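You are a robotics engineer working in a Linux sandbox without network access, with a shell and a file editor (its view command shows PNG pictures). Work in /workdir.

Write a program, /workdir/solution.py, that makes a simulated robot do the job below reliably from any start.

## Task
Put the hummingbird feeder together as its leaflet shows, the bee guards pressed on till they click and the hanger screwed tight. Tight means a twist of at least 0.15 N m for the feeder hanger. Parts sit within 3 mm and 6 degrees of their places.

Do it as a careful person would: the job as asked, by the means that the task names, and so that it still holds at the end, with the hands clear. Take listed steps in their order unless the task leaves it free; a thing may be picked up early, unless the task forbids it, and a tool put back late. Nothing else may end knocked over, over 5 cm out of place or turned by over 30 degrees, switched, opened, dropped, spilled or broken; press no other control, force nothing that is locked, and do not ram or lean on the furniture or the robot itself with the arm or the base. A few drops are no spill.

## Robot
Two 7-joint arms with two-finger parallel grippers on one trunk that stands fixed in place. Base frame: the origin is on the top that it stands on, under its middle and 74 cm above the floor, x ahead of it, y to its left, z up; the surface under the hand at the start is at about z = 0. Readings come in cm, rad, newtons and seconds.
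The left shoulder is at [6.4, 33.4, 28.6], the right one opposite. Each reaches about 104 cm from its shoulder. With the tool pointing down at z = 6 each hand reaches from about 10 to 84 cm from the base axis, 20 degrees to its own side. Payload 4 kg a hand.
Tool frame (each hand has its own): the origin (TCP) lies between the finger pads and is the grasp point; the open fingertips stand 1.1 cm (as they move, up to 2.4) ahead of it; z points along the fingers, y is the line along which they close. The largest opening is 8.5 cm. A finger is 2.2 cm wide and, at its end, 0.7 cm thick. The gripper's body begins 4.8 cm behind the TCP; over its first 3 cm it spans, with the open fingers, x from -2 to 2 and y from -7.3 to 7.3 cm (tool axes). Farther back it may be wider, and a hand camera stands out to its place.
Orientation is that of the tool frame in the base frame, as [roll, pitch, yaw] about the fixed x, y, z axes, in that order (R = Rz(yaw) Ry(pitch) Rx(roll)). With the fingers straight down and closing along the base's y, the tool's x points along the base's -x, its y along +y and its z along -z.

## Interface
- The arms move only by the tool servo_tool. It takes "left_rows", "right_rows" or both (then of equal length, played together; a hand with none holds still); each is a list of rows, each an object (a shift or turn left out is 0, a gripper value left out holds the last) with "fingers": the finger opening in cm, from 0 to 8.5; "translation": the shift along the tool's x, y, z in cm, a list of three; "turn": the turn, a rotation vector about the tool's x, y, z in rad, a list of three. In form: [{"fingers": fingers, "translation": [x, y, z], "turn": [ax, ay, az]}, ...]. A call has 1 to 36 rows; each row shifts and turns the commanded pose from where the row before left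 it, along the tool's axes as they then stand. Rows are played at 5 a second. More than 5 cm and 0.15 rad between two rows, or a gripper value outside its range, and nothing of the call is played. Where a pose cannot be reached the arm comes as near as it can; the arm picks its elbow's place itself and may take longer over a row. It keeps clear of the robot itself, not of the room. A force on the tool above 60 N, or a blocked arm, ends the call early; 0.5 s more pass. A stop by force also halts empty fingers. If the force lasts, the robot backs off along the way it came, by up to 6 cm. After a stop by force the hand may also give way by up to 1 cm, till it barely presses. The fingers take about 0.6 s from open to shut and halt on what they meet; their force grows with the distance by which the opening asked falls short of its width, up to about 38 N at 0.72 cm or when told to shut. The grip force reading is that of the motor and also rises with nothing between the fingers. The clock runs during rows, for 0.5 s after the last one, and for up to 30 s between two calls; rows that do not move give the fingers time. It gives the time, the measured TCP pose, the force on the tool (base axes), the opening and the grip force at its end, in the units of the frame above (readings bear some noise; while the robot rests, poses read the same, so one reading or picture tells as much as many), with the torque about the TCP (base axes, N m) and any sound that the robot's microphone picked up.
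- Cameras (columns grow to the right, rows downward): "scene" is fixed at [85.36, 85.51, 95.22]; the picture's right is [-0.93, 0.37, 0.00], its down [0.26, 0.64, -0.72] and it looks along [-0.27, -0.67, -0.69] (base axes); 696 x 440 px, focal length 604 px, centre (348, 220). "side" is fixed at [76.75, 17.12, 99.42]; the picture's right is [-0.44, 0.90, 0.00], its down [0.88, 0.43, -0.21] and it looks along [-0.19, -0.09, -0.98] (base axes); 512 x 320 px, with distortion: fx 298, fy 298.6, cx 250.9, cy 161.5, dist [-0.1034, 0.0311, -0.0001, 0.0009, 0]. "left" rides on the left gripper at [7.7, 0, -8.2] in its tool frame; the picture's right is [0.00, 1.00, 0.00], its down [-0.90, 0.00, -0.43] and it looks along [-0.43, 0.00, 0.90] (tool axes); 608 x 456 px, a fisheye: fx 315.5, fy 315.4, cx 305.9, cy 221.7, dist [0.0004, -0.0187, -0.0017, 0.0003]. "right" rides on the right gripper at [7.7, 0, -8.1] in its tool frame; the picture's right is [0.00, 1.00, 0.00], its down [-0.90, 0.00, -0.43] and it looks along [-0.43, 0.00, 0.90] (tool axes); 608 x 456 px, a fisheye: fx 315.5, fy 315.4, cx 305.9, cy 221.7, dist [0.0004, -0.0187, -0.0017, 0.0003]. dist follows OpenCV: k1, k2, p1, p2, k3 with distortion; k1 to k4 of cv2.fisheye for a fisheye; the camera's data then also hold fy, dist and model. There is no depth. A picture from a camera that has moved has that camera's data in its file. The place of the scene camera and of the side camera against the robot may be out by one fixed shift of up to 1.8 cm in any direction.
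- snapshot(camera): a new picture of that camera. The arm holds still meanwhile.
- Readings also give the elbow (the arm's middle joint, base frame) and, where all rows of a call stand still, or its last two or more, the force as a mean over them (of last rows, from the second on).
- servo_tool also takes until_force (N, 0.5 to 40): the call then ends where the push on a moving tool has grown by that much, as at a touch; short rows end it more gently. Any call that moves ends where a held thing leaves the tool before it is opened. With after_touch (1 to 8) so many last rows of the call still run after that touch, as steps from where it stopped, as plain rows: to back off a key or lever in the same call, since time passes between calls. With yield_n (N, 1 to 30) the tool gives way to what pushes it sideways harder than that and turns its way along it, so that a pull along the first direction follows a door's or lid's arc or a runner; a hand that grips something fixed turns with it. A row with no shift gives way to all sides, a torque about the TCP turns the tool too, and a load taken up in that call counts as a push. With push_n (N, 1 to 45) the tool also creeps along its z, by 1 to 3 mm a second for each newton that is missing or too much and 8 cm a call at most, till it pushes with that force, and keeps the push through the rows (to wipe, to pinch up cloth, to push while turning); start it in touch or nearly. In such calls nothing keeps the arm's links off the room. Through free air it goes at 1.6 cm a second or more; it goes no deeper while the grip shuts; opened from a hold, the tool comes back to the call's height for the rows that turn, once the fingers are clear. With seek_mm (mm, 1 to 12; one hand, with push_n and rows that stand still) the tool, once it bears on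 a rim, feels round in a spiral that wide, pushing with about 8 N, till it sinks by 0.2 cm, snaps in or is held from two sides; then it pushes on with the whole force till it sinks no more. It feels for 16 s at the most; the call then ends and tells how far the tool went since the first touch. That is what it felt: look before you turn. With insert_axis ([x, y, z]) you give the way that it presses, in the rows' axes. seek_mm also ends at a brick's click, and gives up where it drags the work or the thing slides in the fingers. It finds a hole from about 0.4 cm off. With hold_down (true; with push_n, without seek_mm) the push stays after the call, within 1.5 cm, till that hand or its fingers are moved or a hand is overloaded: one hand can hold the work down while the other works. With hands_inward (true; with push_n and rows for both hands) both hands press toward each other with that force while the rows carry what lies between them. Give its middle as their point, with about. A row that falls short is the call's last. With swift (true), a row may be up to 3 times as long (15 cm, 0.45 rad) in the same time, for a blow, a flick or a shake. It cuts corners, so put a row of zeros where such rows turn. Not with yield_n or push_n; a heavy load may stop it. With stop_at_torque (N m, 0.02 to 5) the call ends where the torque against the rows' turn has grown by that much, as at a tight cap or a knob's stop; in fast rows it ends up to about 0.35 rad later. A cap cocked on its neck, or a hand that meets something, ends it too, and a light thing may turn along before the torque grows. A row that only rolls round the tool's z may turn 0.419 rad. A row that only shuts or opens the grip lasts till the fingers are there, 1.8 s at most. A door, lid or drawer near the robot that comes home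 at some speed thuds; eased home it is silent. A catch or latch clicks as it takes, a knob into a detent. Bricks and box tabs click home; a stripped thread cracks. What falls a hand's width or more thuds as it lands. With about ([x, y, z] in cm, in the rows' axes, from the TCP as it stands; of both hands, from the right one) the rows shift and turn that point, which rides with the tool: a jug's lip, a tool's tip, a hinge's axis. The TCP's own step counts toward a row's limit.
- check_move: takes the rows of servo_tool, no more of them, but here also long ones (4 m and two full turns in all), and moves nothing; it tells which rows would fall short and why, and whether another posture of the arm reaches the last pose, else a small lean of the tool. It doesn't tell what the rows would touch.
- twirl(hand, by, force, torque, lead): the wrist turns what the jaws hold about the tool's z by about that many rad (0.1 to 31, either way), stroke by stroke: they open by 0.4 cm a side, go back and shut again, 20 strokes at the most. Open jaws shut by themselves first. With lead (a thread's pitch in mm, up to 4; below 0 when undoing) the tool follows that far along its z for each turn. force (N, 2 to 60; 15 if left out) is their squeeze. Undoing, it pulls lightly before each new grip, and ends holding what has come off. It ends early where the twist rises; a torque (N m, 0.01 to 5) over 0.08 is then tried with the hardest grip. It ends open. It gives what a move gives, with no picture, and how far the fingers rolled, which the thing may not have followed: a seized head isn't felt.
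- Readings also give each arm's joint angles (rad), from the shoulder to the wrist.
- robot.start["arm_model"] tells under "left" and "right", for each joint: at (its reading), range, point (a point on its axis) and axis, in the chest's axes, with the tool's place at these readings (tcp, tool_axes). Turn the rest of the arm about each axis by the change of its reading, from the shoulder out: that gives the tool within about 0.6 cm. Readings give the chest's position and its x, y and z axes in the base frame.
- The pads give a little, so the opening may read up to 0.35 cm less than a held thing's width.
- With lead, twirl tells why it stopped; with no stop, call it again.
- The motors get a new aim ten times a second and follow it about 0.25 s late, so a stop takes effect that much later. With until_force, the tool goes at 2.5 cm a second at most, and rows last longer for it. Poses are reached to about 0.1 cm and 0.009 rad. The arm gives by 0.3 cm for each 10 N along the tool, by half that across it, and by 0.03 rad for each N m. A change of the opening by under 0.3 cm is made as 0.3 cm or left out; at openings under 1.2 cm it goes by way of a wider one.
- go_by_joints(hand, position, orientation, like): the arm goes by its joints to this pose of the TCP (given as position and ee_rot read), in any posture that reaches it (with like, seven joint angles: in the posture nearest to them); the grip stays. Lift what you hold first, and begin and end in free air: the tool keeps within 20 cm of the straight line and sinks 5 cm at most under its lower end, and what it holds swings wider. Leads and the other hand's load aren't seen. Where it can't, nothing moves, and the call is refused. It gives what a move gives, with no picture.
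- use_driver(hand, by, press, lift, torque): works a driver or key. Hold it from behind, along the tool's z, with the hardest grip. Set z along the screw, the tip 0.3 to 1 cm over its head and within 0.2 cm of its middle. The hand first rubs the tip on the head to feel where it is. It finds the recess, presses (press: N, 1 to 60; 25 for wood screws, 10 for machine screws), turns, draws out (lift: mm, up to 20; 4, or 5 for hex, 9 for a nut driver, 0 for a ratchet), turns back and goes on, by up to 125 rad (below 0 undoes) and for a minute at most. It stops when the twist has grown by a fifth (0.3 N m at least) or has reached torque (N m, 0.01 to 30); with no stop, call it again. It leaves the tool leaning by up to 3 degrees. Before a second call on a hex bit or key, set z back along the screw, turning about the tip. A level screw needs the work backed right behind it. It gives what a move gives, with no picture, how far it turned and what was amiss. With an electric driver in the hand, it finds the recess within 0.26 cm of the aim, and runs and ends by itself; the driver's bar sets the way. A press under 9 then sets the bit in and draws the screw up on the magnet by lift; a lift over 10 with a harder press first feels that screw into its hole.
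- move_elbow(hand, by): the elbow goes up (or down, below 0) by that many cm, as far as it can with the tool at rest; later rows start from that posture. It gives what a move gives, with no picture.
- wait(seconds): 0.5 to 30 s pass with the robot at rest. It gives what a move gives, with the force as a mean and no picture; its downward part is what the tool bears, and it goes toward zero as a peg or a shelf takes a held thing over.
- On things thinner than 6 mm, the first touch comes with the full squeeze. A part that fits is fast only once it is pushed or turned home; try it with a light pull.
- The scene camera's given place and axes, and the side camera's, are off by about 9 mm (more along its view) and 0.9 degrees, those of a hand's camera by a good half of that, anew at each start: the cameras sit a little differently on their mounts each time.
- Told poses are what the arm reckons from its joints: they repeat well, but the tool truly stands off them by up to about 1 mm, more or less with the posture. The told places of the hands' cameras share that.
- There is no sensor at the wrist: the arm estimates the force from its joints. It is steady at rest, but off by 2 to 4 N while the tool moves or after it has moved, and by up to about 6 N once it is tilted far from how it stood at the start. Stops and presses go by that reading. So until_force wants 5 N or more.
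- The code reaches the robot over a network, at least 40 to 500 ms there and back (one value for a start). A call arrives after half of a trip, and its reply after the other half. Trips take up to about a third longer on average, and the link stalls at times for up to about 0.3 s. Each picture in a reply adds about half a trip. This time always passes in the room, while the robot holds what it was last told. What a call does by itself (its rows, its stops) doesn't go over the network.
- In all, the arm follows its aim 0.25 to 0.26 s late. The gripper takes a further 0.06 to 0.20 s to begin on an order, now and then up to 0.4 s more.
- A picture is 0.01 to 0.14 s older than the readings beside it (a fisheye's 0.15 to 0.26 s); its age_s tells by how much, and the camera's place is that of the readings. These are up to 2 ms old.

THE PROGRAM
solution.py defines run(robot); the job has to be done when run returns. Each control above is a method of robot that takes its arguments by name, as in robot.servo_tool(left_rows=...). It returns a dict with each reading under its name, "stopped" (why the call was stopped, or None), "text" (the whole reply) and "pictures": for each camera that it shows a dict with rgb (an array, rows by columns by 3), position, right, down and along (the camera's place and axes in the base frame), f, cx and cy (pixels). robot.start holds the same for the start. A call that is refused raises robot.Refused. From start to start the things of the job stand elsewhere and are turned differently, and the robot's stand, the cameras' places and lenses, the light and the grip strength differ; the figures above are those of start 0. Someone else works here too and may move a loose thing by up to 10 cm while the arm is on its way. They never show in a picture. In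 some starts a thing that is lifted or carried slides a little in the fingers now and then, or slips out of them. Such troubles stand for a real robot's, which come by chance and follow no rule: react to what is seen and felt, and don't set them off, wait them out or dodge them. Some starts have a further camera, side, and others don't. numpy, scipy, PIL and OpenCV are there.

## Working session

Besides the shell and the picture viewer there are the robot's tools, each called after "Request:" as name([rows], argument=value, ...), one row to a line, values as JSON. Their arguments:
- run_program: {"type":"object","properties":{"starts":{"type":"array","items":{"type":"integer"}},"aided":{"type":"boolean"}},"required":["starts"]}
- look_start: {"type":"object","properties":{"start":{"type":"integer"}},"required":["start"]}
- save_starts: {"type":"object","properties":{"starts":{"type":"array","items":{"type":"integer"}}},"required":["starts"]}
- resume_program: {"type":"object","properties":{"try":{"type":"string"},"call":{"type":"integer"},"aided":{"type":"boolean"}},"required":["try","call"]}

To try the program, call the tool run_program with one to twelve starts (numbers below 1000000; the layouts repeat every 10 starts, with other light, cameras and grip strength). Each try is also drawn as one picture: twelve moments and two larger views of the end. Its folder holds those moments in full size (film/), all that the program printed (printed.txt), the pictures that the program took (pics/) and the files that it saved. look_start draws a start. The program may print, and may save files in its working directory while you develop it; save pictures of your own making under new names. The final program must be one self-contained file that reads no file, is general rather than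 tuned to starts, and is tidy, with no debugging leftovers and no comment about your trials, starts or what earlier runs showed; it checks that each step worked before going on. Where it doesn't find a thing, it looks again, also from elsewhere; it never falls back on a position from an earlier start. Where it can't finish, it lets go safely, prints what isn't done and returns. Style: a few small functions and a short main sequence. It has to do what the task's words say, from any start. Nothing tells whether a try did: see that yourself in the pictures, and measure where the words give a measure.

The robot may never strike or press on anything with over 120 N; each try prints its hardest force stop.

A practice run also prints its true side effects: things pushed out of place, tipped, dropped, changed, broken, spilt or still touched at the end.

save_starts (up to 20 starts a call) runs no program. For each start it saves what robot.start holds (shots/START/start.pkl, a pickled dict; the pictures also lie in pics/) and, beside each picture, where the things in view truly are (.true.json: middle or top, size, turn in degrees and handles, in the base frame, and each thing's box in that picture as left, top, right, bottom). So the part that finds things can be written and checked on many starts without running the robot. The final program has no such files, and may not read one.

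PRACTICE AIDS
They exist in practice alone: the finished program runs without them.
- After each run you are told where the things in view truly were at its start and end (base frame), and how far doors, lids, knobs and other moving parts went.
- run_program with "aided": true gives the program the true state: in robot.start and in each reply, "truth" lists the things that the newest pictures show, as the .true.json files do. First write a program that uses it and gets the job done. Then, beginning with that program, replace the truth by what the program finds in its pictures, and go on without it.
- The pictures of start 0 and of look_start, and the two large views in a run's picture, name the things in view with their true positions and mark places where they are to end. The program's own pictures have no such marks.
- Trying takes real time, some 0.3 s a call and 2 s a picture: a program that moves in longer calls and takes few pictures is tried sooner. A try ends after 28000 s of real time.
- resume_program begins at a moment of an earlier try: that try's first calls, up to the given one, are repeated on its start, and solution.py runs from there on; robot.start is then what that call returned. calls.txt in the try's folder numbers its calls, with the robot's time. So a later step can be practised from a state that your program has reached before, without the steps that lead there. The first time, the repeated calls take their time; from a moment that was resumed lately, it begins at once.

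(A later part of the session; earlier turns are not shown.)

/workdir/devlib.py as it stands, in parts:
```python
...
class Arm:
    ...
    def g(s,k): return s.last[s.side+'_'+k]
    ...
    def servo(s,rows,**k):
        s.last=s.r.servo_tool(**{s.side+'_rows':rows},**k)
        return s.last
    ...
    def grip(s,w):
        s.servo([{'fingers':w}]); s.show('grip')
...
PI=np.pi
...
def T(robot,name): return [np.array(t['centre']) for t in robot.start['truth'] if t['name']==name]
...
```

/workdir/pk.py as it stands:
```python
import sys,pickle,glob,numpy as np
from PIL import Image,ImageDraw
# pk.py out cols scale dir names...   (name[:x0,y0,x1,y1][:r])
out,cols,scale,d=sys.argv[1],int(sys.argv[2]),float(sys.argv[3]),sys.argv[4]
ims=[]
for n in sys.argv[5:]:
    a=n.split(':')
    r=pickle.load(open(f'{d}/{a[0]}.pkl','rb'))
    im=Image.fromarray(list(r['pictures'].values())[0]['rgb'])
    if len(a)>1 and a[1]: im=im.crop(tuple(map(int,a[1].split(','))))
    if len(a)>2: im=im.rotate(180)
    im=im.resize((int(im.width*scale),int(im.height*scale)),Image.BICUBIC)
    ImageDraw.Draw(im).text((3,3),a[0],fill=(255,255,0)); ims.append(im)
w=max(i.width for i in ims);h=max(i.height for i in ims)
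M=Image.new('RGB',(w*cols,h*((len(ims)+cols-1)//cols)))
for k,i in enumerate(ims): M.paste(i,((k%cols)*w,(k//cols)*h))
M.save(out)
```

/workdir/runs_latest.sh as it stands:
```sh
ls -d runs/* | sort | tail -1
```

Request:
resume_program(try="runs/009_start5", call=247, aided=true)

```text
start 5: the program ran to its end; ended at 404 s after 83 calls; force stops 0; side effects: hb hanger is still touched; picture: runs/010_start5/film.png
truly, at the start (base frame, cm): nectar basin middle [47.9, -4.2, 3.4], turned 61.0 degrees; feeder cover middle [45.6, -31.2, 1.5], turned 119.0 degrees; feeder flower middle [56.2, 10.0, 0.5], turned 83.0 degrees; feeder flower middle [58.6, 21.5, 0.5], turned 112.0 degrees; feeder flower middle [46.2, 10.8, 0.5], turned 128.0 degrees; feeder flower middle [46.0, 17.9, 0.5], turned 127.0 degrees; ant moat middle [48.5, 26.0, 0.9], turned 113.0 degrees; bee guard middle [40.1, 9.7, 0.8], turned 105.0 degrees; bee guard middle [37.8, 21.5, 0.8], turned 109.0 degrees; bee guard middle [33.5, 5.6, 0.8], turned 68.0 degrees; bee guard middle [32.4, 11.5, 0.8], turned 106.0 degrees; feeder hanger middle [40.8, 30.6, 5.3], turned 74.0 degrees; feeder leaflet middle [17.7, -0.8, 13.3], turned 96.0 degrees
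truly, at the end (base frame, cm): nectar basin middle [48.1, -4.1, 3.4], turned 61.0 degrees; feeder cover middle [48.0, -4.1, 4.3], turned 90.0 degrees; feeder flower middle [51.7, -0.4, 4.5], turned 67.0 degrees; feeder flower middle [44.4, -0.5, 4.5], turned 144.0 degrees; feeder flower middle [44.4, -7.8, 4.5], turned 143.0 degrees; feeder flower middle [51.7, -7.8, 4.5], turned 143.0 degrees; ant moat middle [48.0, -4.1, 6.1], turned 112.0 degrees; bee guard middle [51.7, -0.5, 5.5], turned 111.0 degrees; bee guard middle [44.4, -0.4, 5.5], turned 111.0 degrees; bee guard middle [44.3, -7.8, 5.5], turned 69.0 degrees; bee guard middle [51.7, -7.8, 5.6], turned 107.0 degrees; feeder hanger middle [48.1, -4.1, 11.2], turned 0.0 degrees; feeder leaflet middle [17.7, -0.8, 13.3], turned 96.0 degrees; pulp cup middle [32.0, -56.2, 3.5], turned 90.0 degrees; juicer auger middle [15.5, -55.8, 3.5], turned 90.0 degrees; juice cup middle [34.5, -66.8, 3.5], turned 90.0 degrees
, 2.1, 18.4] T [0.34, 0.28, 0.2] w 0.0 28.9  []
None
   TRUE bee guard [51.9, -8.0, 5.6] 107.0 2 [4.8, 6.4]
   TRUE feeder cover [48.2, -4.3, 4.5] 90.0 2 [2.5, 6.4] {}
[51.62 -7.98 12.  ] left [51.37, -7.75, 10.53] [-3.141, 0.002, 0.0] F [-0.3, 1.5, -2.5] T [-0.1, 0.02, 0.02] w 0.0 31.1  []
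 left [51.37, -7.75, 10.53] [-3.141, 0.002, 0.0] F [-0.3, 1.5, -2.5] T [-0.1, 0.02, 0.02] w 0.0 31.1  []
grip left [48.49, 25.79, 2.78] [-3.14, -0.002, 0.0] F [0.2, 0.6, 0.0] T [0.05, 0.02, 0.14] w 4.76 38.7  []
fine 1 [-0.02 -0.07  0.01]
[47.94 -4.3   7.3 ] left [47.89, -4.22, 7.98] [3.136, -0.005, -0.007] F [-1.2, 0.9, -0.8] T [0.09, -0.2, 0.13] w 4.76 38.4 stopped in row 14 (left hand): the force on the tool changed by as much as was asked; the commanded  []
   TRUE feeder cover [48.1, -4.1, 4.3] 90.0 0 [2.8, 5.8] {}
   TRUE ant moat [48.0, -4.1, 6.1] 112.0 0 [5.2, 6.9] {}
grip left [47.9, -4.23, 7.98] [3.136, -0.005, -0.007] F [-1.3, 0.7, -1.2] T [0.09, -0.2, 0.13] w 5.83 0.1  []
   TRUE feeder cover [48.1, -4.1, 4.3] 90.0 0 [2.8, 5.8] {}
   TRUE ant moat [48.0, -4.1, 6.1] 112.0 0 [5.2, 6.9] {}
fine 1 [-0.11 -0.02 -0.08]
grip left [40.82, 30.43, 10.45] [-3.142, 0.002, 1.293] F [0.5, -0.2, 0.3] T [-0.01, 0.13, 0.29] w 0.41 35.3  []
   TRUE feeder hanger [40.9, 30.6, 5.3] 74.0 0 [0.0, 10.7] {}
   TRUE feeder hanger [48.1, -4.2, 13.7] 0.0 0 [8.4, 19.0] {}
fine 1 [ 0.02 -0.   -0.02]
[47.94 -4.3  15.  ] left [47.9, -4.26, 16.35] [-3.141, 0.0, 0.0] F [0.7, 1.5, 0.5] T [-0.14, 0.12, 0.1] w 0.41 35.1 stopped in row 10 (left hand): the force on the tool changed by as much as was asked; the commanded  []
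   TRUE feeder cover [48.0, -4.1, 4.3] 90.0 0 [2.8, 5.8] {}
   TRUE feeder hanger [48.1, -4.1, 11.2] 0.0 0 [5.9, 16.5] {}
time_s: 403.7
left_position: [47.91, -4.26, 16.35]
left_ee_rot: [-3.141, 0.0, 0.0]
left_wrist_force: [0.8, 1.5, 0.2]
left_mean force: [0.78, 1.48, 0.24]
left_ft_torque: [-0.12, 0.12, 0.11]
left_width: 0.41
left_grasp_force: 35.1
left_joint angles: [0.721, 0.714, -0.005, 1.286, 0.003, 1.143, -0.728]
left_elbow: [27.0, 15.19, 60.39]
right_position: [39.9, -34.89, 25.03]
right_ee_rot: [-3.14, 0.003, -0.001]
right_wrist_force: [-0.7, 0.2, -0.6]
right_mean force: [-0.73, 0.29, -0.64]
right_ft_torque: [0.2, -0.16, 0.06]
right_width: 4.52
right_grasp_force: 0.1
right_joint angles: [-0.052, 0.143, 0.01, 1.897, -0.003, 1.103, 0.063]
right_elbow: [12.0, -33.92, 70.21]
chest position: [0.01, 0.0, 28.58]
chest axes: [[1.0, 0.0, 0.0], [0.0, 1.0, 0.0], [0.0, 0.0, 1.0]]
```

```bash
cd /workdir; D=runs/010_start5; head -30 $D/printed.txt | cut -c1-250; tail -1 $D/calls.txt; python3 pk.py v/a.png 5 1.4 $D gi0:170,140,440,400 gq0:170,140,440,400 gi1:170,140,440,400 gq1:170,140,440,400 mh:170,140,440,400 ma:170,140,440,400 md:170,100,440,360 hp1:170,60,440,320 hh:170,100,440,360 ha:170,100,440,360
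```

```text
grip left [33.39, 5.37, 3.01] [3.14, 0.003, -0.002] F [0.5, 0.3, -0.6] T [0.06, 0.15, 0.06] w 1.39 39.7  []
fine 1 [-0.07  0.03 -0.03]
[44.26 -7.98  7.  ] left [44.3, -8.0, 7.87] [-3.136, 0.004, -0.002] F [-0.5, 0.9, 0.5] T [-0.01, -0.01, 0.02] w 1.39 38.7 stopped in row 9 (left hand): the force on the tool changed by as much as was asked; the commanded p []
grip left [44.3, -8.0, 7.85] [-3.135, 0.003, -0.002] F [-0.4, 0.7, -0.3] T [0.0, -0.01, 0.02] w 2.35 0.1  []
grip left [44.29, -7.93, 9.82] [3.138, -0.002, 0.009] F [-0.3, 1.9, -0.5] T [-0.07, 0.05, 0.06] w 0.0 30.8  []
   TRUE bee guard [44.5, -7.9, 5.6] 69.0 0 [4.9, 6.4]
[44.26 -7.98  7.3 ] left [44.3, -7.99, 8.74] [3.138, -0.002, 0.0] F [0.1, 2.3, 0.2] T [-0.18, 0.09, 0.1] w 0.0 28.8 stopped in row 13 (left hand): the force on the tool changed by as much as was asked; the commanded  []
None
[44.26 -7.98  7.3 ] left [44.34, -8.07, 8.59] [-3.138, -0.001, 0.0] F [-3.5, 5.6, 20.4] T [-0.03, 0.11, 0.19] w 0.0 28.8  ['heard: snap']
snap
   TRUE bee guard [44.5, -7.9, 5.5] 69.0 3 [4.7, 6.3]
   TRUE feeder cover [48.2, -4.3, 4.3] 90.0 0 [2.8, 5.8] {}
[44.26 -7.98 12.  ] left [44.13, -7.88, 10.66] [-3.135, 0.003, 0.0] F [-0.4, 1.1, -2.0] T [-0.1, 0.06, 0.03] w 0.0 31.3  []
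 left [44.13, -7.88, 10.66] [-3.135, 0.003, 0.0] F [-0.4, 1.1, -2.0] T [-0.1, 0.06, 0.03] w 0.0 31.3  []
grip left [32.33, 11.34, 3.0] [-3.136, -0.009, -0.002] F [-0.8, 0.8, 0.0] T [-0.09, -0.02, 0.15] w 1.39 38.8  []
fine 1 [ 0.    0.05 -0.09]
[51.62 -7.98  7.  ] left [51.66, -8.02, 7.86] [3.14, 0.002, -0.002] F [-0.3, 1.0, -0.2] T [0.04, 0.03, 0.0] w 1.39 38.8 stopped in row 11 (left hand): the force on the tool changed by as much as was asked; the commanded  []
grip left [51.66, -8.02, 7.85] [3.14, 0.002, -0.002] F [-0.5, 1.0, -1.0] T [0.05, 0.04, 0.0] w 2.35 0.0  []
grip left [51.57, -7.95, 9.82] [-3.138, 0.0, 0.0] F [0.1, -0.3, -1.4] T [0.13, 0.06, 0.13] w 0.0 31.3  []
   TRUE bee guard [51.7, -7.9, 5.6] 107.0 0 [4.9, 6.4]
[51.62 -7.98  7.3 ] left [51.63, -8.0, 8.74] [-3.14, -0.003, 0.0] F [0.1, -0.3, 0.1] T [0.24, 0.16, 0.1] w 0.0 28.6 stopped in row 14 (left hand): the force on the tool changed by as much as was asked; the commanded  []
None
[51.62 -7.98  7.3 ] left [51.79, -8.12, 8.7] [3.135, -0.007, 0.0] F [-1.7, 2.1, 18.4] T [0.34, 0.28, 0.2] w 0.0 28.9  []
None
   TRUE bee guard [51.9, -8.0, 5.6] 107.0 2 [4.8, 6.4]
   TRUE feeder cover [48.2, -4.3, 4.5] 90.0 2 [2.5, 6.4] {}
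[51.62 -7.98 12.  ] left [51.37, -7.75, 10.53] [-3.141, 0.002, 0.0] F [-0.3, 1.5, -2.5] T [-0.1, 0.02, 0.02] w 0.0 31.1  []
 left [51.37, -7.75, 10.53] [-3.141, 0.002, 0.0] F [-0.3, 1.5, -2.5] T [-0.1, 0.02, 0.02] w 0.0 31.1  []
grip left [48.49, 25.79, 2.78] [-3.14, -0.002, 0.0] F [0.2, 0.6, 0.0] T [0.05, 0.02, 0.14] w 4.76 38.7  []
fine 1 [-0.02 -0.07  0.01]
330 403.8 s snapshot
```

View /workdir/v/a.png

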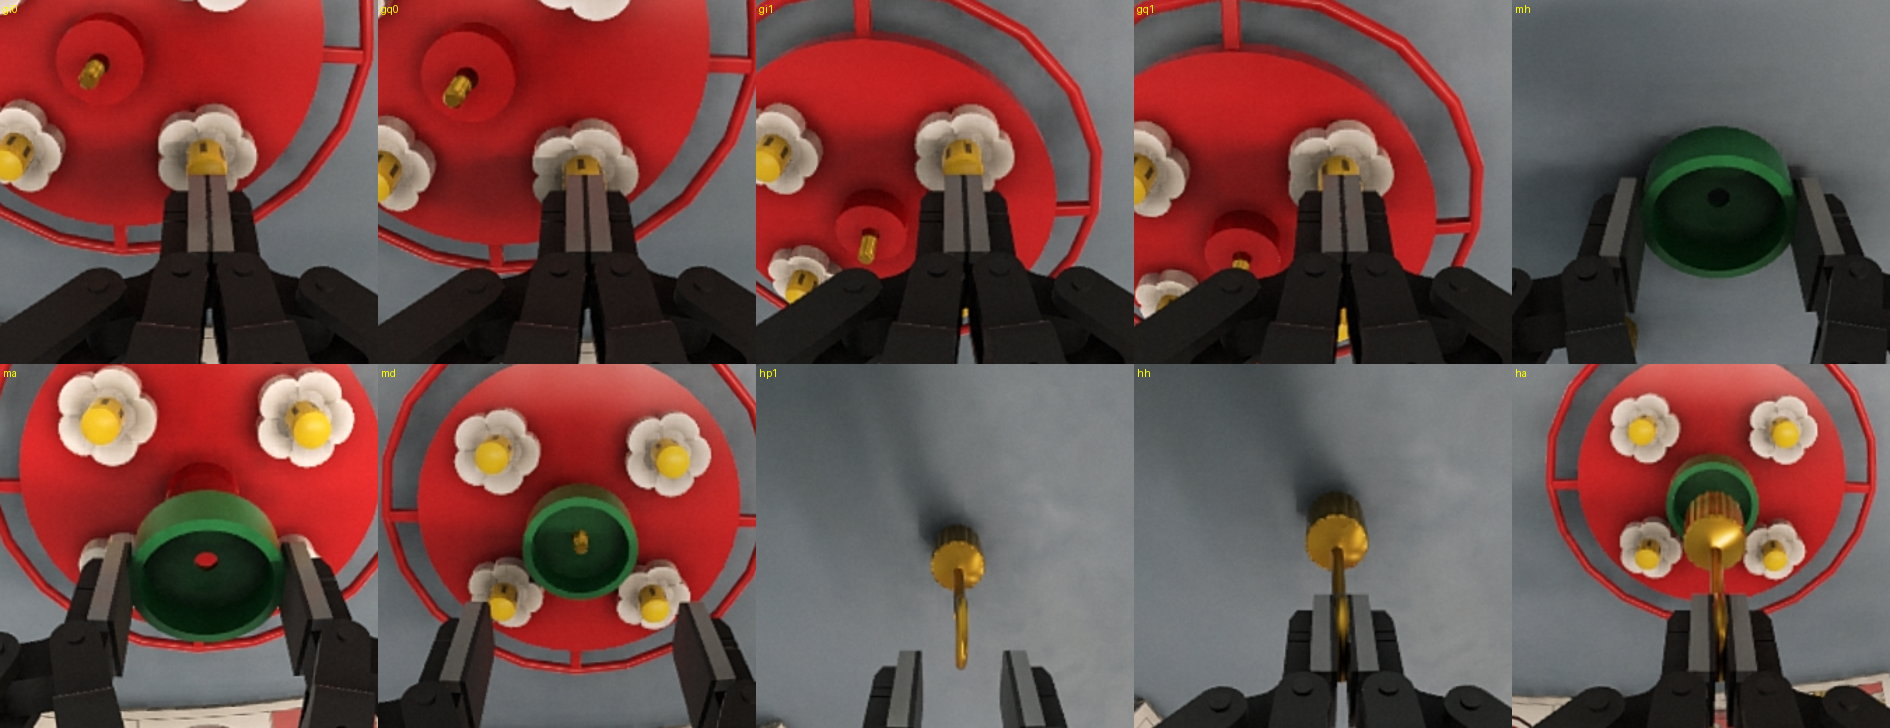

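```bash
cd /workdir; cat devlib.py > solution.py; cat >> solution.py <<'EOF'
def run(robot):
    L,R=Arm(robot,'left'),Arm(robot,'right')
    L.last=robot.wait(seconds=0.5)
    def st(tag):
        r=robot.snapshot(camera='left')
        t={t['name']:t for t in r['truth']}
        print(tag,L.g('position'),L.g('joint angles')[6],'F',L.g('wrist_force'),'T',L.g('ft_torque'),L.g('width'),(L.last['stopped'] or '')[:80],L.last.get('heard'),'|',[(t[n]['centre'],t[n]['yaw'],t[n]['tilt']) for n in ['feeder hanger','nectar basin','feeder cover'] if n in t])
    for stroke in range(8):
        for part in range(2):
            L.servo([{'turn':[0,0,PI/16],'translation':[0,0,0.05/16]}]*8); st(f's{stroke}')
        if stroke==0: pass
        L.grip(4.0); L.servo([{'turn':[0,0,-PI/8]}]*8); L.grip(0)
EOF
```

```text
(no output)
```

Request:
resume_program(try="runs/010_start5", call=330, aided=true)

```text
start 5: the program ran to its end; ended at 492 s after 57 calls; force stops 0; side effects: hb hanger is still touched; picture: runs/011_start5/film.png
truly, at the start (base frame, cm): nectar basin middle [47.9, -4.2, 3.4], turned 61.0 degrees; feeder cover middle [45.6, -31.2, 1.5], turned 119.0 degrees; feeder flower middle [56.2, 10.0, 0.5], turned 83.0 degrees; feeder flower middle [58.6, 21.5, 0.5], turned 112.0 degrees; feeder flower middle [46.2, 10.8, 0.5], turned 128.0 degrees; feeder flower middle [46.0, 17.9, 0.5], turned 127.0 degrees; ant moat middle [48.5, 26.0, 0.9], turned 113.0 degrees; bee guard middle [40.1, 9.7, 0.8], turned 105.0 degrees; bee guard middle [37.8, 21.5, 0.8], turned 109.0 degrees; bee guard middle [33.5, 5.6, 0.8], turned 68.0 degrees; bee guard middle [32.4, 11.5, 0.8], turned 106.0 degrees; feeder hanger middle [40.8, 30.6, 5.3],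 turned 74.0 degrees; feeder leaflet middle [17.7, -0.8, 13.3], turned 96.0 degrees
truly, at the end (base frame, cm): nectar basin middle [48.1, -4.2, 3.4], turned 64.0 degrees; feeder cover middle [48.1, -4.2, 4.3], turned 92.0 degrees; feeder flower middle [51.6, -0.3, 4.5], turned 72.0 degrees; feeder flower middle [44.2, -0.6, 4.5], turned 148.0 degrees; feeder flower middle [44.5, -8.1, 4.5], turned 147.0 degrees; feeder flower middle [52.0, -7.7, 4.5], turned 148.0 degrees; ant moat middle [48.0, -4.2, 6.0], turned 115.0 degrees; bee guard middle [51.6, -0.4, 5.5], turned 114.0 degrees; bee guard middle [44.2, -0.7, 5.5], turned 114.0 degrees; bee guard middle [44.5, -8.0, 5.5], turned 71.0 degrees; bee guard middle [51.9, -7.7, 5.6], turned 114.0 degrees; feeder hanger middle [48.1, -4.2, 10.9], turned 0.0 degrees; feeder leaflet middle [17.7, -0.8, 13.3], turned 96.0 degrees; pulp cup middle [32.0, -56.2, 3.5], turned 90.0 degrees; juicer auger middle [15.5, -55.8, 3.5], turned 90.0 degrees; juice cup middle [34.5, -66.8, 3.5], turned 90.0 degrees
] [-3.138, 0.005, 3.138] F [0.3, 0.2, 0.6] T [0.06, 0.08, 0.04] w 4.0 0.0  []
grip left [47.9, -4.32, 16.39] [-3.141, -0.004, 0.002] F [1.0, 1.4, -0.5] T [-0.21, 0.18, -0.03] w 0.41 35.7  []
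s4 [47.97, -4.31, 16.37] 1.477 F [0.7, 1.1, 0.3] T [-0.13, 0.17, 0.01] 0.41  None | [([48.1, -4.2, 11.0], -90.0, 0), ([48.1, -4.2, 3.4], 51.0, 0), ([48.1, -4.2, 4.3], 79.0, 0)]
s4 [47.92, -4.32, 16.38] 2.902 F [-0.3, -0.5, 0.3] T [0.2, 0.23, 0.08] 0.41  None | [([48.0, -4.2, 11.0], -180.0, 0), ([48.1, -4.3, 3.4], 50.0, 0), ([48.0, -4.2, 4.3], 79.0, 0)]
grip left [47.92, -4.31, 16.38] [-3.136, -0.002, 3.14] F [-0.1, -0.2, -0.6] T [0.15, -0.06, -0.02] w 4.0 0.0  []
grip left [47.98, -4.36, 16.36] [3.14, -0.004, 0.002] F [-0.3, 0.4, 0.3] T [-0.12, 0.03, 0.04] w 0.41 36.1  []
s5 [47.97, -4.37, 16.34] 1.487 F [-0.2, -0.1, -1.0] T [0.15, 0.08, -0.02] 0.41  None | [([48.1, -4.3, 10.9], 90.0, 0), ([48.1, -4.3, 3.4], 50.0, 0), ([48.0, -4.2, 4.3], 79.0, 0)]
s5 [47.89, -4.37, 16.37] 2.909 F [-0.2, -0.5, 0.6] T [0.11, 0.25, 0.15] 0.41  None | [([48.0, -4.3, 10.9], 0.0, 0), ([48.0, -4.3, 3.4], 47.0, 0), ([48.0, -4.3, 4.3], 76.0, 0)]
grip left [47.92, -4.34, 16.34] [-3.136, -0.002, -3.14] F [0.2, 0.2, -0.3] T [0.11, -0.05, 0.18] w 4.0 0.0  []
grip left [47.89, -4.35, 16.32] [3.14, -0.002, 0.002] F [1.2, -0.3, -0.2] T [-0.02, 0.15, -0.01] w 0.41 35.8  []
s6 [47.93, -4.31, 16.29] 1.487 F [-1.4, 1.1, -0.3] T [-0.19, -0.01, -0.02] 0.41  None | [([48.0, -4.2, 10.9], -90.0, 0), ([48.0, -4.2, 3.4], -35.0, 0), ([48.1, -4.2, 4.3], -6.0, 0)]
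s6 [47.89, -4.34, 16.3] 2.909 F [1.1, 0.6, -0.1] T [0.15, 0.08, 0.03] 0.41  None | [([48.0, -4.2, 10.9], 180.0, 0), ([48.0, -4.2, 3.4], -123.0, 0), ([48.0, -4.2, 4.3], -94.0, 0)]
grip left [47.88, -4.34, 16.39] [-3.14, 0.003, 3.138] F [-0.2, 0.5, -0.1] T [0.03, 0.05, 0.09] w 4.0 0.0  []
grip left [47.9, -4.32, 16.34] [-3.141, -0.001, 0.0] F [-0.2, 0.6, -0.4] T [-0.02, -0.07, -0.08] w 0.41 35.4  []
s7 [47.9, -4.32, 16.36] 1.492 F [-0.9, 0.1, -0.2] T [0.13, 0.06, 0.02] 0.41  None | [([48.0, -4.2, 10.9], 90.0, 0), ([48.0, -4.2, 3.4], 152.0, 0), ([48.0, -4.2, 4.3], -180.0, 0)]
s7 [47.93, -4.33, 16.36] 2.911 F [-0.3, 0.0, -0.1] T [0.16, 0.05, 0.0] 0.41  None | [([48.1, -4.2, 10.9], 0.0, 0), ([48.1, -4.2, 3.4], 63.0, 0), ([48.1, -4.2, 4.3], 92.0, 0)]
grip left [47.93, -4.32, 16.35] [-3.14, 0.002, 3.138] F [-0.2, 0.5, -0.1] T [0.11, 0.04, 0.0] w 4.0 0.0  []
grip left [47.95, -4.3, 16.38] [3.14, -0.002, 0.0] F [1.0, 0.8, 0.4] T [0.02, 0.21, 0.08] w 0.41 35.7  []
```

```bash
cd /workdir; grep '^s' runs/011_start5/printed.txt | cut -c1-250
```

```text
s0 [47.97, -4.32, 16.35] 0.641 F [0.2, -0.3, 0.4] T [0.15, 0.04, -0.01] 0.41  None | [([48.1, -4.2, 11.2], -90.0, 0), ([48.1, -4.2, 3.4], 59.0, 0), ([48.1, -4.2, 4.3], 88.0, 0)]
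s0 [47.97, -4.27, 16.35] 2.019 F [0.8, 2.7, 0.3] T [-0.02, 0.16, 0.08] 0.41  None | [([48.0, -4.1, 11.2], -180.0, 0), ([48.0, -4.1, 3.4], 57.0, 0), ([48.0, -4.1, 4.3], 85.0, 0)]
s1 [47.91, -4.34, 16.36] 1.187 F [-0.3, 0.9, -0.8] T [0.0, -0.03, 0.01] 0.41  None | [([48.0, -4.2, 11.1], 90.0, 0), ([48.0, -4.2, 3.4], 57.0, 0), ([48.0, -4.2, 4.3], 85.0, 0)]
s1 [47.92, -4.35, 16.37] 2.56 F [0.1, 0.3, -0.1] T [0.05, -0.02, -0.03] 0.41  None | [([48.1, -4.2, 11.1], 0.0, 0), ([48.1, -4.2, 3.4], 55.0, 0), ([48.1, -4.2, 4.3], 84.0, 0)]
s2 [47.96, -4.31, 16.37] 1.44 F [0.4, 1.1, -0.2] T [-0.15, 0.2, 0.28] 0.41  None | [([48.1, -4.2, 11.1], -90.0, 0), ([48.1, -4.2, 3.4], 55.0, 0), ([48.1, -4.2, 4.3], 84.0, 0)]
s2 [47.93, -4.33, 16.37] 2.859 F [0.3, 1.4, 1.0] T [-0.02, 0.16, 0.05] 0.41  None | [([48.0, -4.2, 11.1], -180.0, 0), ([48.0, -4.2, 3.4], 53.0, 0), ([48.0, -4.2, 4.3], 81.0, 0)]
s3 [47.93, -4.34, 16.34] 1.457 F [-0.2, 0.1, -0.7] T [-0.06, -0.03, 0.08] 0.41  None | [([48.1, -4.2, 11.0], 90.0, 0), ([48.1, -4.2, 3.4], 51.0, 0), ([48.0, -4.2, 4.3], 80.0, 0)]
s3 [47.9, -4.37, 16.33] 2.88 F [-1.5, 0.1, 0.1] T [0.02, 0.1, 0.13] 0.41  None | [([48.0, -4.2, 11.0], 0.0, 0), ([48.0, -4.2, 3.4], 51.0, 0), ([48.0, -4.2, 4.3], 80.0, 0)]
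s4 [47.97, -4.31, 16.37] 1.477 F [0.7, 1.1, 0.3] T [-0.13, 0.17, 0.01] 0.41  None | [([48.1, -4.2, 11.0], -90.0, 0), ([48.1, -4.2, 3.4], 51.0, 0), ([48.1, -4.2, 4.3], 79.0, 0)]
s4 [47.92, -4.32, 16.38] 2.902 F [-0.3, -0.5, 0.3] T [0.2, 0.23, 0.08] 0.41  None | [([48.0, -4.2, 11.0], -180.0, 0), ([48.1, -4.3, 3.4], 50.0, 0), ([48.0, -4.2, 4.3], 79.0, 0)]
s5 [47.97, -4.37, 16.34] 1.487 F [-0.2, -0.1, -1.0] T [0.15, 0.08, -0.02] 0.41  None | [([48.1, -4.3, 10.9], 90.0, 0), ([48.1, -4.3, 3.4], 50.0, 0), ([48.0, -4.2, 4.3], 79.0, 0)]
s5 [47.89, -4.37, 16.37] 2.909 F [-0.2, -0.5, 0.6] T [0.11, 0.25, 0.15] 0.41  None | [([48.0, -4.3, 10.9], 0.0, 0), ([48.0, -4.3, 3.4], 47.0, 0), ([48.0, -4.3, 4.3], 76.0, 0)]
s6 [47.93, -4.31, 16.29] 1.487 F [-1.4, 1.1, -0.3] T [-0.19, -0.01, -0.02] 0.41  None | [([48.0, -4.2, 10.9], -90.0, 0), ([48.0, -4.2, 3.4], -35.0, 0), ([48.1, -4.2, 4.3], -6.0, 0)]
s6 [47.89, -4.34, 16.3] 2.909 F [1.1, 0.6, -0.1] T [0.15, 0.08, 0.03] 0.41  None | [([48.0, -4.2, 10.9], 180.0, 0), ([48.0, -4.2, 3.4], -123.0, 0), ([48.0, -4.2, 4.3], -94.0, 0)]
s7 [47.9, -4.32, 16.36] 1.492 F [-0.9, 0.1, -0.2] T [0.13, 0.06, 0.02] 0.41  None | [([48.0, -4.2, 10.9], 90.0, 0), ([48.0, -4.2, 3.4], 152.0, 0), ([48.0, -4.2, 4.3], -180.0, 0)]
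s7 [47.93, -4.33, 16.36] 2.911 F [-0.3, 0.0, -0.1] T [0.16, 0.05, 0.0] 0.41  None | [([48.1, -4.2, 10.9], 0.0, 0), ([48.1, -4.2, 3.4], 63.0, 0), ([48.1, -4.2, 4.3], 92.0, 0)]
```

```bash
cd /workdir; tail -1 runs/011_start5/calls.txt; cat devlib.py > solution.py; cat >> solution.py <<'EOF'
def run(robot):
    L,R=Arm(robot,'left'),Arm(robot,'right')
    L.last=robot.wait(seconds=0.5)
    def st(tag):
        r=robot.snapshot(camera='side')
        t={t['name']:t for t in r['truth']}
        h,b,c=[t[n] for n in ['feeder hanger','nectar basin','feeder cover']]
        print(tag,L.g('position'),'yaw %.3f'%L.g('ee_rot')[2],'F',L.g('wrist_force'),'T',L.g('ft_torque'),L.g('width'),(L.last['stopped'] or '')[:60],L.last.get('heard'),'| rel',(h['yaw']-b['yaw'])%360,'basin',b['yaw'],b['tilt'],'cover',c['yaw'],'hz',h['centre'][2],h['tilt'])
    u=np.array([42,-37.5,0]); u=u/np.linalg.norm(u)
    for k in range(4):
        L.servo([{'turn':[0,0,0.05]}]*2); st('free')
    for depth in range(3):
        d=-0.4*Z-0.14*u
        L.servo([{'translation':list(L.R.T@d/2)}]*2); st('down')
        for k in range(7):
            L.servo([{'turn':[0,0,0.05]}]*2); st('turn')
EOF
```

```text
387 491.7 s servo_tool
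```

Request:
resume_program(try="runs/011_start5", call=387, aided=true)

```text
start 5: the program ran to its end; ended at 526 s after 57 calls; force stops 0; side effects: hb hanger is still touched; picture: runs/012_start5/film.png
truly, at the start (base frame, cm): nectar basin middle [47.9, -4.2, 3.4], turned 61.0 degrees; feeder cover middle [45.6, -31.2, 1.5], turned 119.0 degrees; feeder flower middle [56.2, 10.0, 0.5], turned 83.0 degrees; feeder flower middle [58.6, 21.5, 0.5], turned 112.0 degrees; feeder flower middle [46.2, 10.8, 0.5], turned 128.0 degrees; feeder flower middle [46.0, 17.9, 0.5], turned 127.0 degrees; ant moat middle [48.5, 26.0, 0.9], turned 113.0 degrees; bee guard middle [40.1, 9.7, 0.8], turned 105.0 degrees; bee guard middle [37.8, 21.5, 0.8], turned 109.0 degrees; bee guard middle [33.5, 5.6, 0.8], turned 68.0 degrees; bee guard middle [32.4, 11.5, 0.8], turned 106.0 degrees; feeder hanger middle [40.8, 30.6, 5.3], turned 74.0 degrees; feeder leaflet middle [17.7, -0.8, 13.3], turned 96.0 degrees
truly, at the end (base frame, cm): nectar basin middle [47.9, -4.1, 3.4], turned -66.0 degrees; feeder cover middle [47.9, -4.1, 4.3], turned -38.0 degrees; feeder flower middle [48.7, -9.3, 4.5], turned -58.0 degrees; feeder flower middle [53.1, -3.4, 4.5], turned 18.0 degrees; feeder flower middle [47.2, 1.1, 4.5], turned 17.0 degrees; feeder flower middle [42.7, -4.8, 4.5], turned 18.0 degrees; ant moat middle [48.0, -4.1, 6.0], turned -15.0 degrees; bee guard middle [48.6, -9.3, 5.5], turned -16.0 degrees; bee guard middle [53.1, -3.5, 5.5], turned -16.0 degrees; bee guard middle [47.3, 1.0, 5.5], turned -59.0 degrees; bee guard middle [42.8, -4.8, 5.6], turned -16.0 degrees; feeder hanger middle [47.9, -4.1, 10.9], turned -142.0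 degrees; feeder leaflet middle [17.7, -0.8, 13.3], turned 96.0 degrees; pulp cup middle [32.0, -56.2, 3.5], turned 90.0 degrees; juicer auger middle [15.5, -55.8, 3.5], turned 90.0 degrees; juice cup middle [34.5, -66.8, 3.5], turned 90.0 degrees
95.0 basin 14.0 0 cover 43.0 hz 10.9 0
turn [47.92, -4.32, 16.36] yaw -0.995 F [-0.4, 0.7, 5.4] T [-0.04, 0.02, 0.19] 0.41  None | rel 295.0 basin 8.0 0 cover 37.0 hz 10.9 0
turn [47.93, -4.3, 16.35] yaw -1.092 F [1.0, -0.4, 5.4] T [0.04, 0.09, 0.21] 0.41  None | rel 295.0 basin 3.0 0 cover 31.0 hz 10.9 0
down [47.92, -4.29, 16.35] yaw -1.095 F [1.9, -1.6, 11.7] T [0.14, 0.19, 0.17] 0.41  None | rel 295.0 basin 3.0 0 cover 31.0 hz 10.9 0
turn [47.87, -4.23, 16.35] yaw -1.192 F [-0.2, -0.7, 11.4] T [0.09, 0.35, 0.38] 0.41  None | rel 292.0 basin 0.0 0 cover 29.0 hz 10.9 0
turn [47.86, -4.23, 16.35] yaw -1.285 F [0.2, 0.4, 11.5] T [-0.21, 0.06, 0.33] 0.41  None | rel 291.0 basin -4.0 0 cover 24.0 hz 10.9 0
turn [47.86, -4.21, 16.35] yaw -1.391 F [-0.4, 1.8, 12.5] T [0.0, 0.24, 0.37] 0.41  None | rel 291.0 basin -10.0 0 cover 19.0 hz 10.9 0
turn [47.85, -4.25, 16.34] yaw -1.492 F [-0.3, -0.3, 13.0] T [-0.04, 0.07, 0.34] 0.41  None | rel 290.0 basin -15.0 0 cover 13.0 hz 10.9 0
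turn [47.83, -4.23, 16.36] yaw -1.585 F [-0.7, -0.3, 12.0] T [0.01, 0.01, 0.29] 0.41  None | rel 290.0 basin -20.0 0 cover 8.0 hz 10.9 0
turn [47.83, -4.25, 16.36] yaw -1.684 F [0.0, -0.8, 12.1] T [0.0, 0.27, 0.24] 0.41  None | rel 290.0 basin -26.0 0 cover 3.0 hz 10.9 0
turn [47.85, -4.24, 16.36] yaw -1.786 F [0.5, -1.6, 12.8] T [0.17, 0.32, 0.36] 0.41  None | rel 289.0 basin -31.0 0 cover -3.0 hz 10.9 0
down [47.84, -4.23, 16.35] yaw -1.789 F [1.5, -2.0, 19.1] T [0.22, 0.33, 0.26] 0.41  None | rel 290.0 basin -32.0 0 cover -3.0 hz 10.9 0
turn [47.82, -4.22, 16.35] yaw -1.883 F [-1.4, -0.2, 19.8] T [0.0, 0.23, 0.42] 0.41  None | rel 286.0 basin -33.0 0 cover -5.0 hz 10.9 0
turn [47.8, -4.19, 16.35] yaw -1.979 F [-1.9, -0.4, 19.2] T [0.18, 0.12, 0.48] 0.41  None | rel 285.0 basin -38.0 0 cover -10.0 hz 10.9 0
turn [47.83, -4.16, 16.34] yaw -2.082 F [-1.6, -1.3, 18.9] T [0.2, 0.15, 0.35] 0.41  None | rel 285.0 basin -44.0 0 cover -15.0 hz 10.9 0
turn [47.82, -4.17, 16.34] yaw -2.184 F [1.1, -1.1, 17.9] T [-0.07, 0.26, 0.54] 0.41  None | rel 285.0 basin -49.0 0 cover -21.0 hz 10.9 0
turn [47.85, -4.19, 16.34] yaw -2.283 F [0.5, -0.3, 18.3] T [0.14, 0.43, 0.47] 0.41  None | rel 285.0 basin -55.0 0 cover -26.0 hz 10.9 0
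turn [47.8, -4.18, 16.33] yaw -2.384 F [-0.4, 0.6, 19.0] T [0.05, 0.55, 0.38] 0.41  None | rel 285.0 basin -61.0 0 cover -32.0 hz 10.9 0
turn [47.8, -4.19, 16.33] yaw -2.485 F [-1.1, -0.1, 19.0] T [0.13, 0.36, 0.51] 0.41  None | rel 284.0 basin -66.0 0 cover -38.0 hz 10.9 0
```

```bash
cd /workdir; cat $(sh runs_latest.sh)/printed.txt | head -16 | cut -c1-250
```

```text
free [47.91, -4.23, 16.38] yaw -0.098 F [0.2, 1.2, -0.3] T [0.02, 0.09, 0.07] 0.41  None | rel 297.0 basin 58.0 0 cover 87.0 hz 10.9 0
free [47.88, -4.3, 16.38] yaw -0.197 F [-0.6, 1.1, 0.6] T [-0.13, 0.04, 0.01] 0.41  None | rel 297.0 basin 52.0 0 cover 81.0 hz 10.9 0
free [47.9, -4.32, 16.38] yaw -0.298 F [0.0, 0.4, 0.3] T [-0.04, 0.14, 0.06] 0.41  None | rel 296.0 basin 47.0 0 cover 75.0 hz 10.9 0
free [47.89, -4.29, 16.38] yaw -0.396 F [0.5, 0.3, 0.2] T [0.2, 0.2, 0.09] 0.41  None | rel 297.0 basin 41.0 0 cover 70.0 hz 10.9 0
down [47.88, -4.28, 16.38] yaw -0.396 F [1.0, -1.6, 6.5] T [0.28, 0.31, 0.12] 0.41  None | rel 296.0 basin 41.0 0 cover 70.0 hz 10.9 0
turn [47.83, -4.28, 16.38] yaw -0.499 F [-2.2, 0.5, 6.0] T [0.06, 0.01, 0.17] 0.41  None | rel 296.0 basin 36.0 0 cover 64.0 hz 10.9 0
turn [47.86, -4.3, 16.38] yaw -0.590 F [-0.1, -0.1, 4.3] T [0.29, 0.13, 0.28] 0.41  None | rel 296.0 basin 31.0 0 cover 59.0 hz 10.9 0
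turn [47.87, -4.29, 16.38] yaw -0.695 F [-1.1, 1.6, 5.2] T [-0.02, 0.16, 0.1] 0.41  None | rel 296.0 basin 25.0 0 cover 54.0 hz 10.9 0
turn [47.87, -4.23, 16.38] yaw -0.790 F [-0.6, 2.5, 5.9] T [-0.04, 0.18, 0.17] 0.41  None | rel 295.0 basin 20.0 0 cover 48.0 hz 10.9 0
turn [47.88, -4.23, 16.38] yaw -0.892 F [-1.4, 1.5, 5.3] T [-0.12, -0.17, 0.2] 0.41  None | rel 295.0 basin 14.0 0 cover 43.0 hz 10.9 0
turn [47.92, -4.32, 16.36] yaw -0.995 F [-0.4, 0.7, 5.4] T [-0.04, 0.02, 0.19] 0.41  None | rel 295.0 basin 8.0 0 cover 37.0 hz 10.9 0
turn [47.93, -4.3, 16.35] yaw -1.092 F [1.0, -0.4, 5.4] T [0.04, 0.09, 0.21] 0.41  None | rel 295.0 basin 3.0 0 cover 31.0 hz 10.9 0
down [47.92, -4.29, 16.35] yaw -1.095 F [1.9, -1.6, 11.7] T [0.14, 0.19, 0.17] 0.41  None | rel 295.0 basin 3.0 0 cover 31.0 hz 10.9 0
turn [47.87, -4.23, 16.35] yaw -1.192 F [-0.2, -0.7, 11.4] T [0.09, 0.35, 0.38] 0.41  None | rel 292.0 basin 0.0 0 cover 29.0 hz 10.9 0
turn [47.86, -4.23, 16.35] yaw -1.285 F [0.2, 0.4, 11.5] T [-0.21, 0.06, 0.33] 0.41  None | rel 291.0 basin -4.0 0 cover 24.0 hz 10.9 0
turn [47.86, -4.21, 16.35] yaw -1.391 F [-0.4, 1.8, 12.5] T [0.0, 0.24, 0.37] 0.41  None | rel 291.0 basin -10.0 0 cover 19.0 hz 10.9 0
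```

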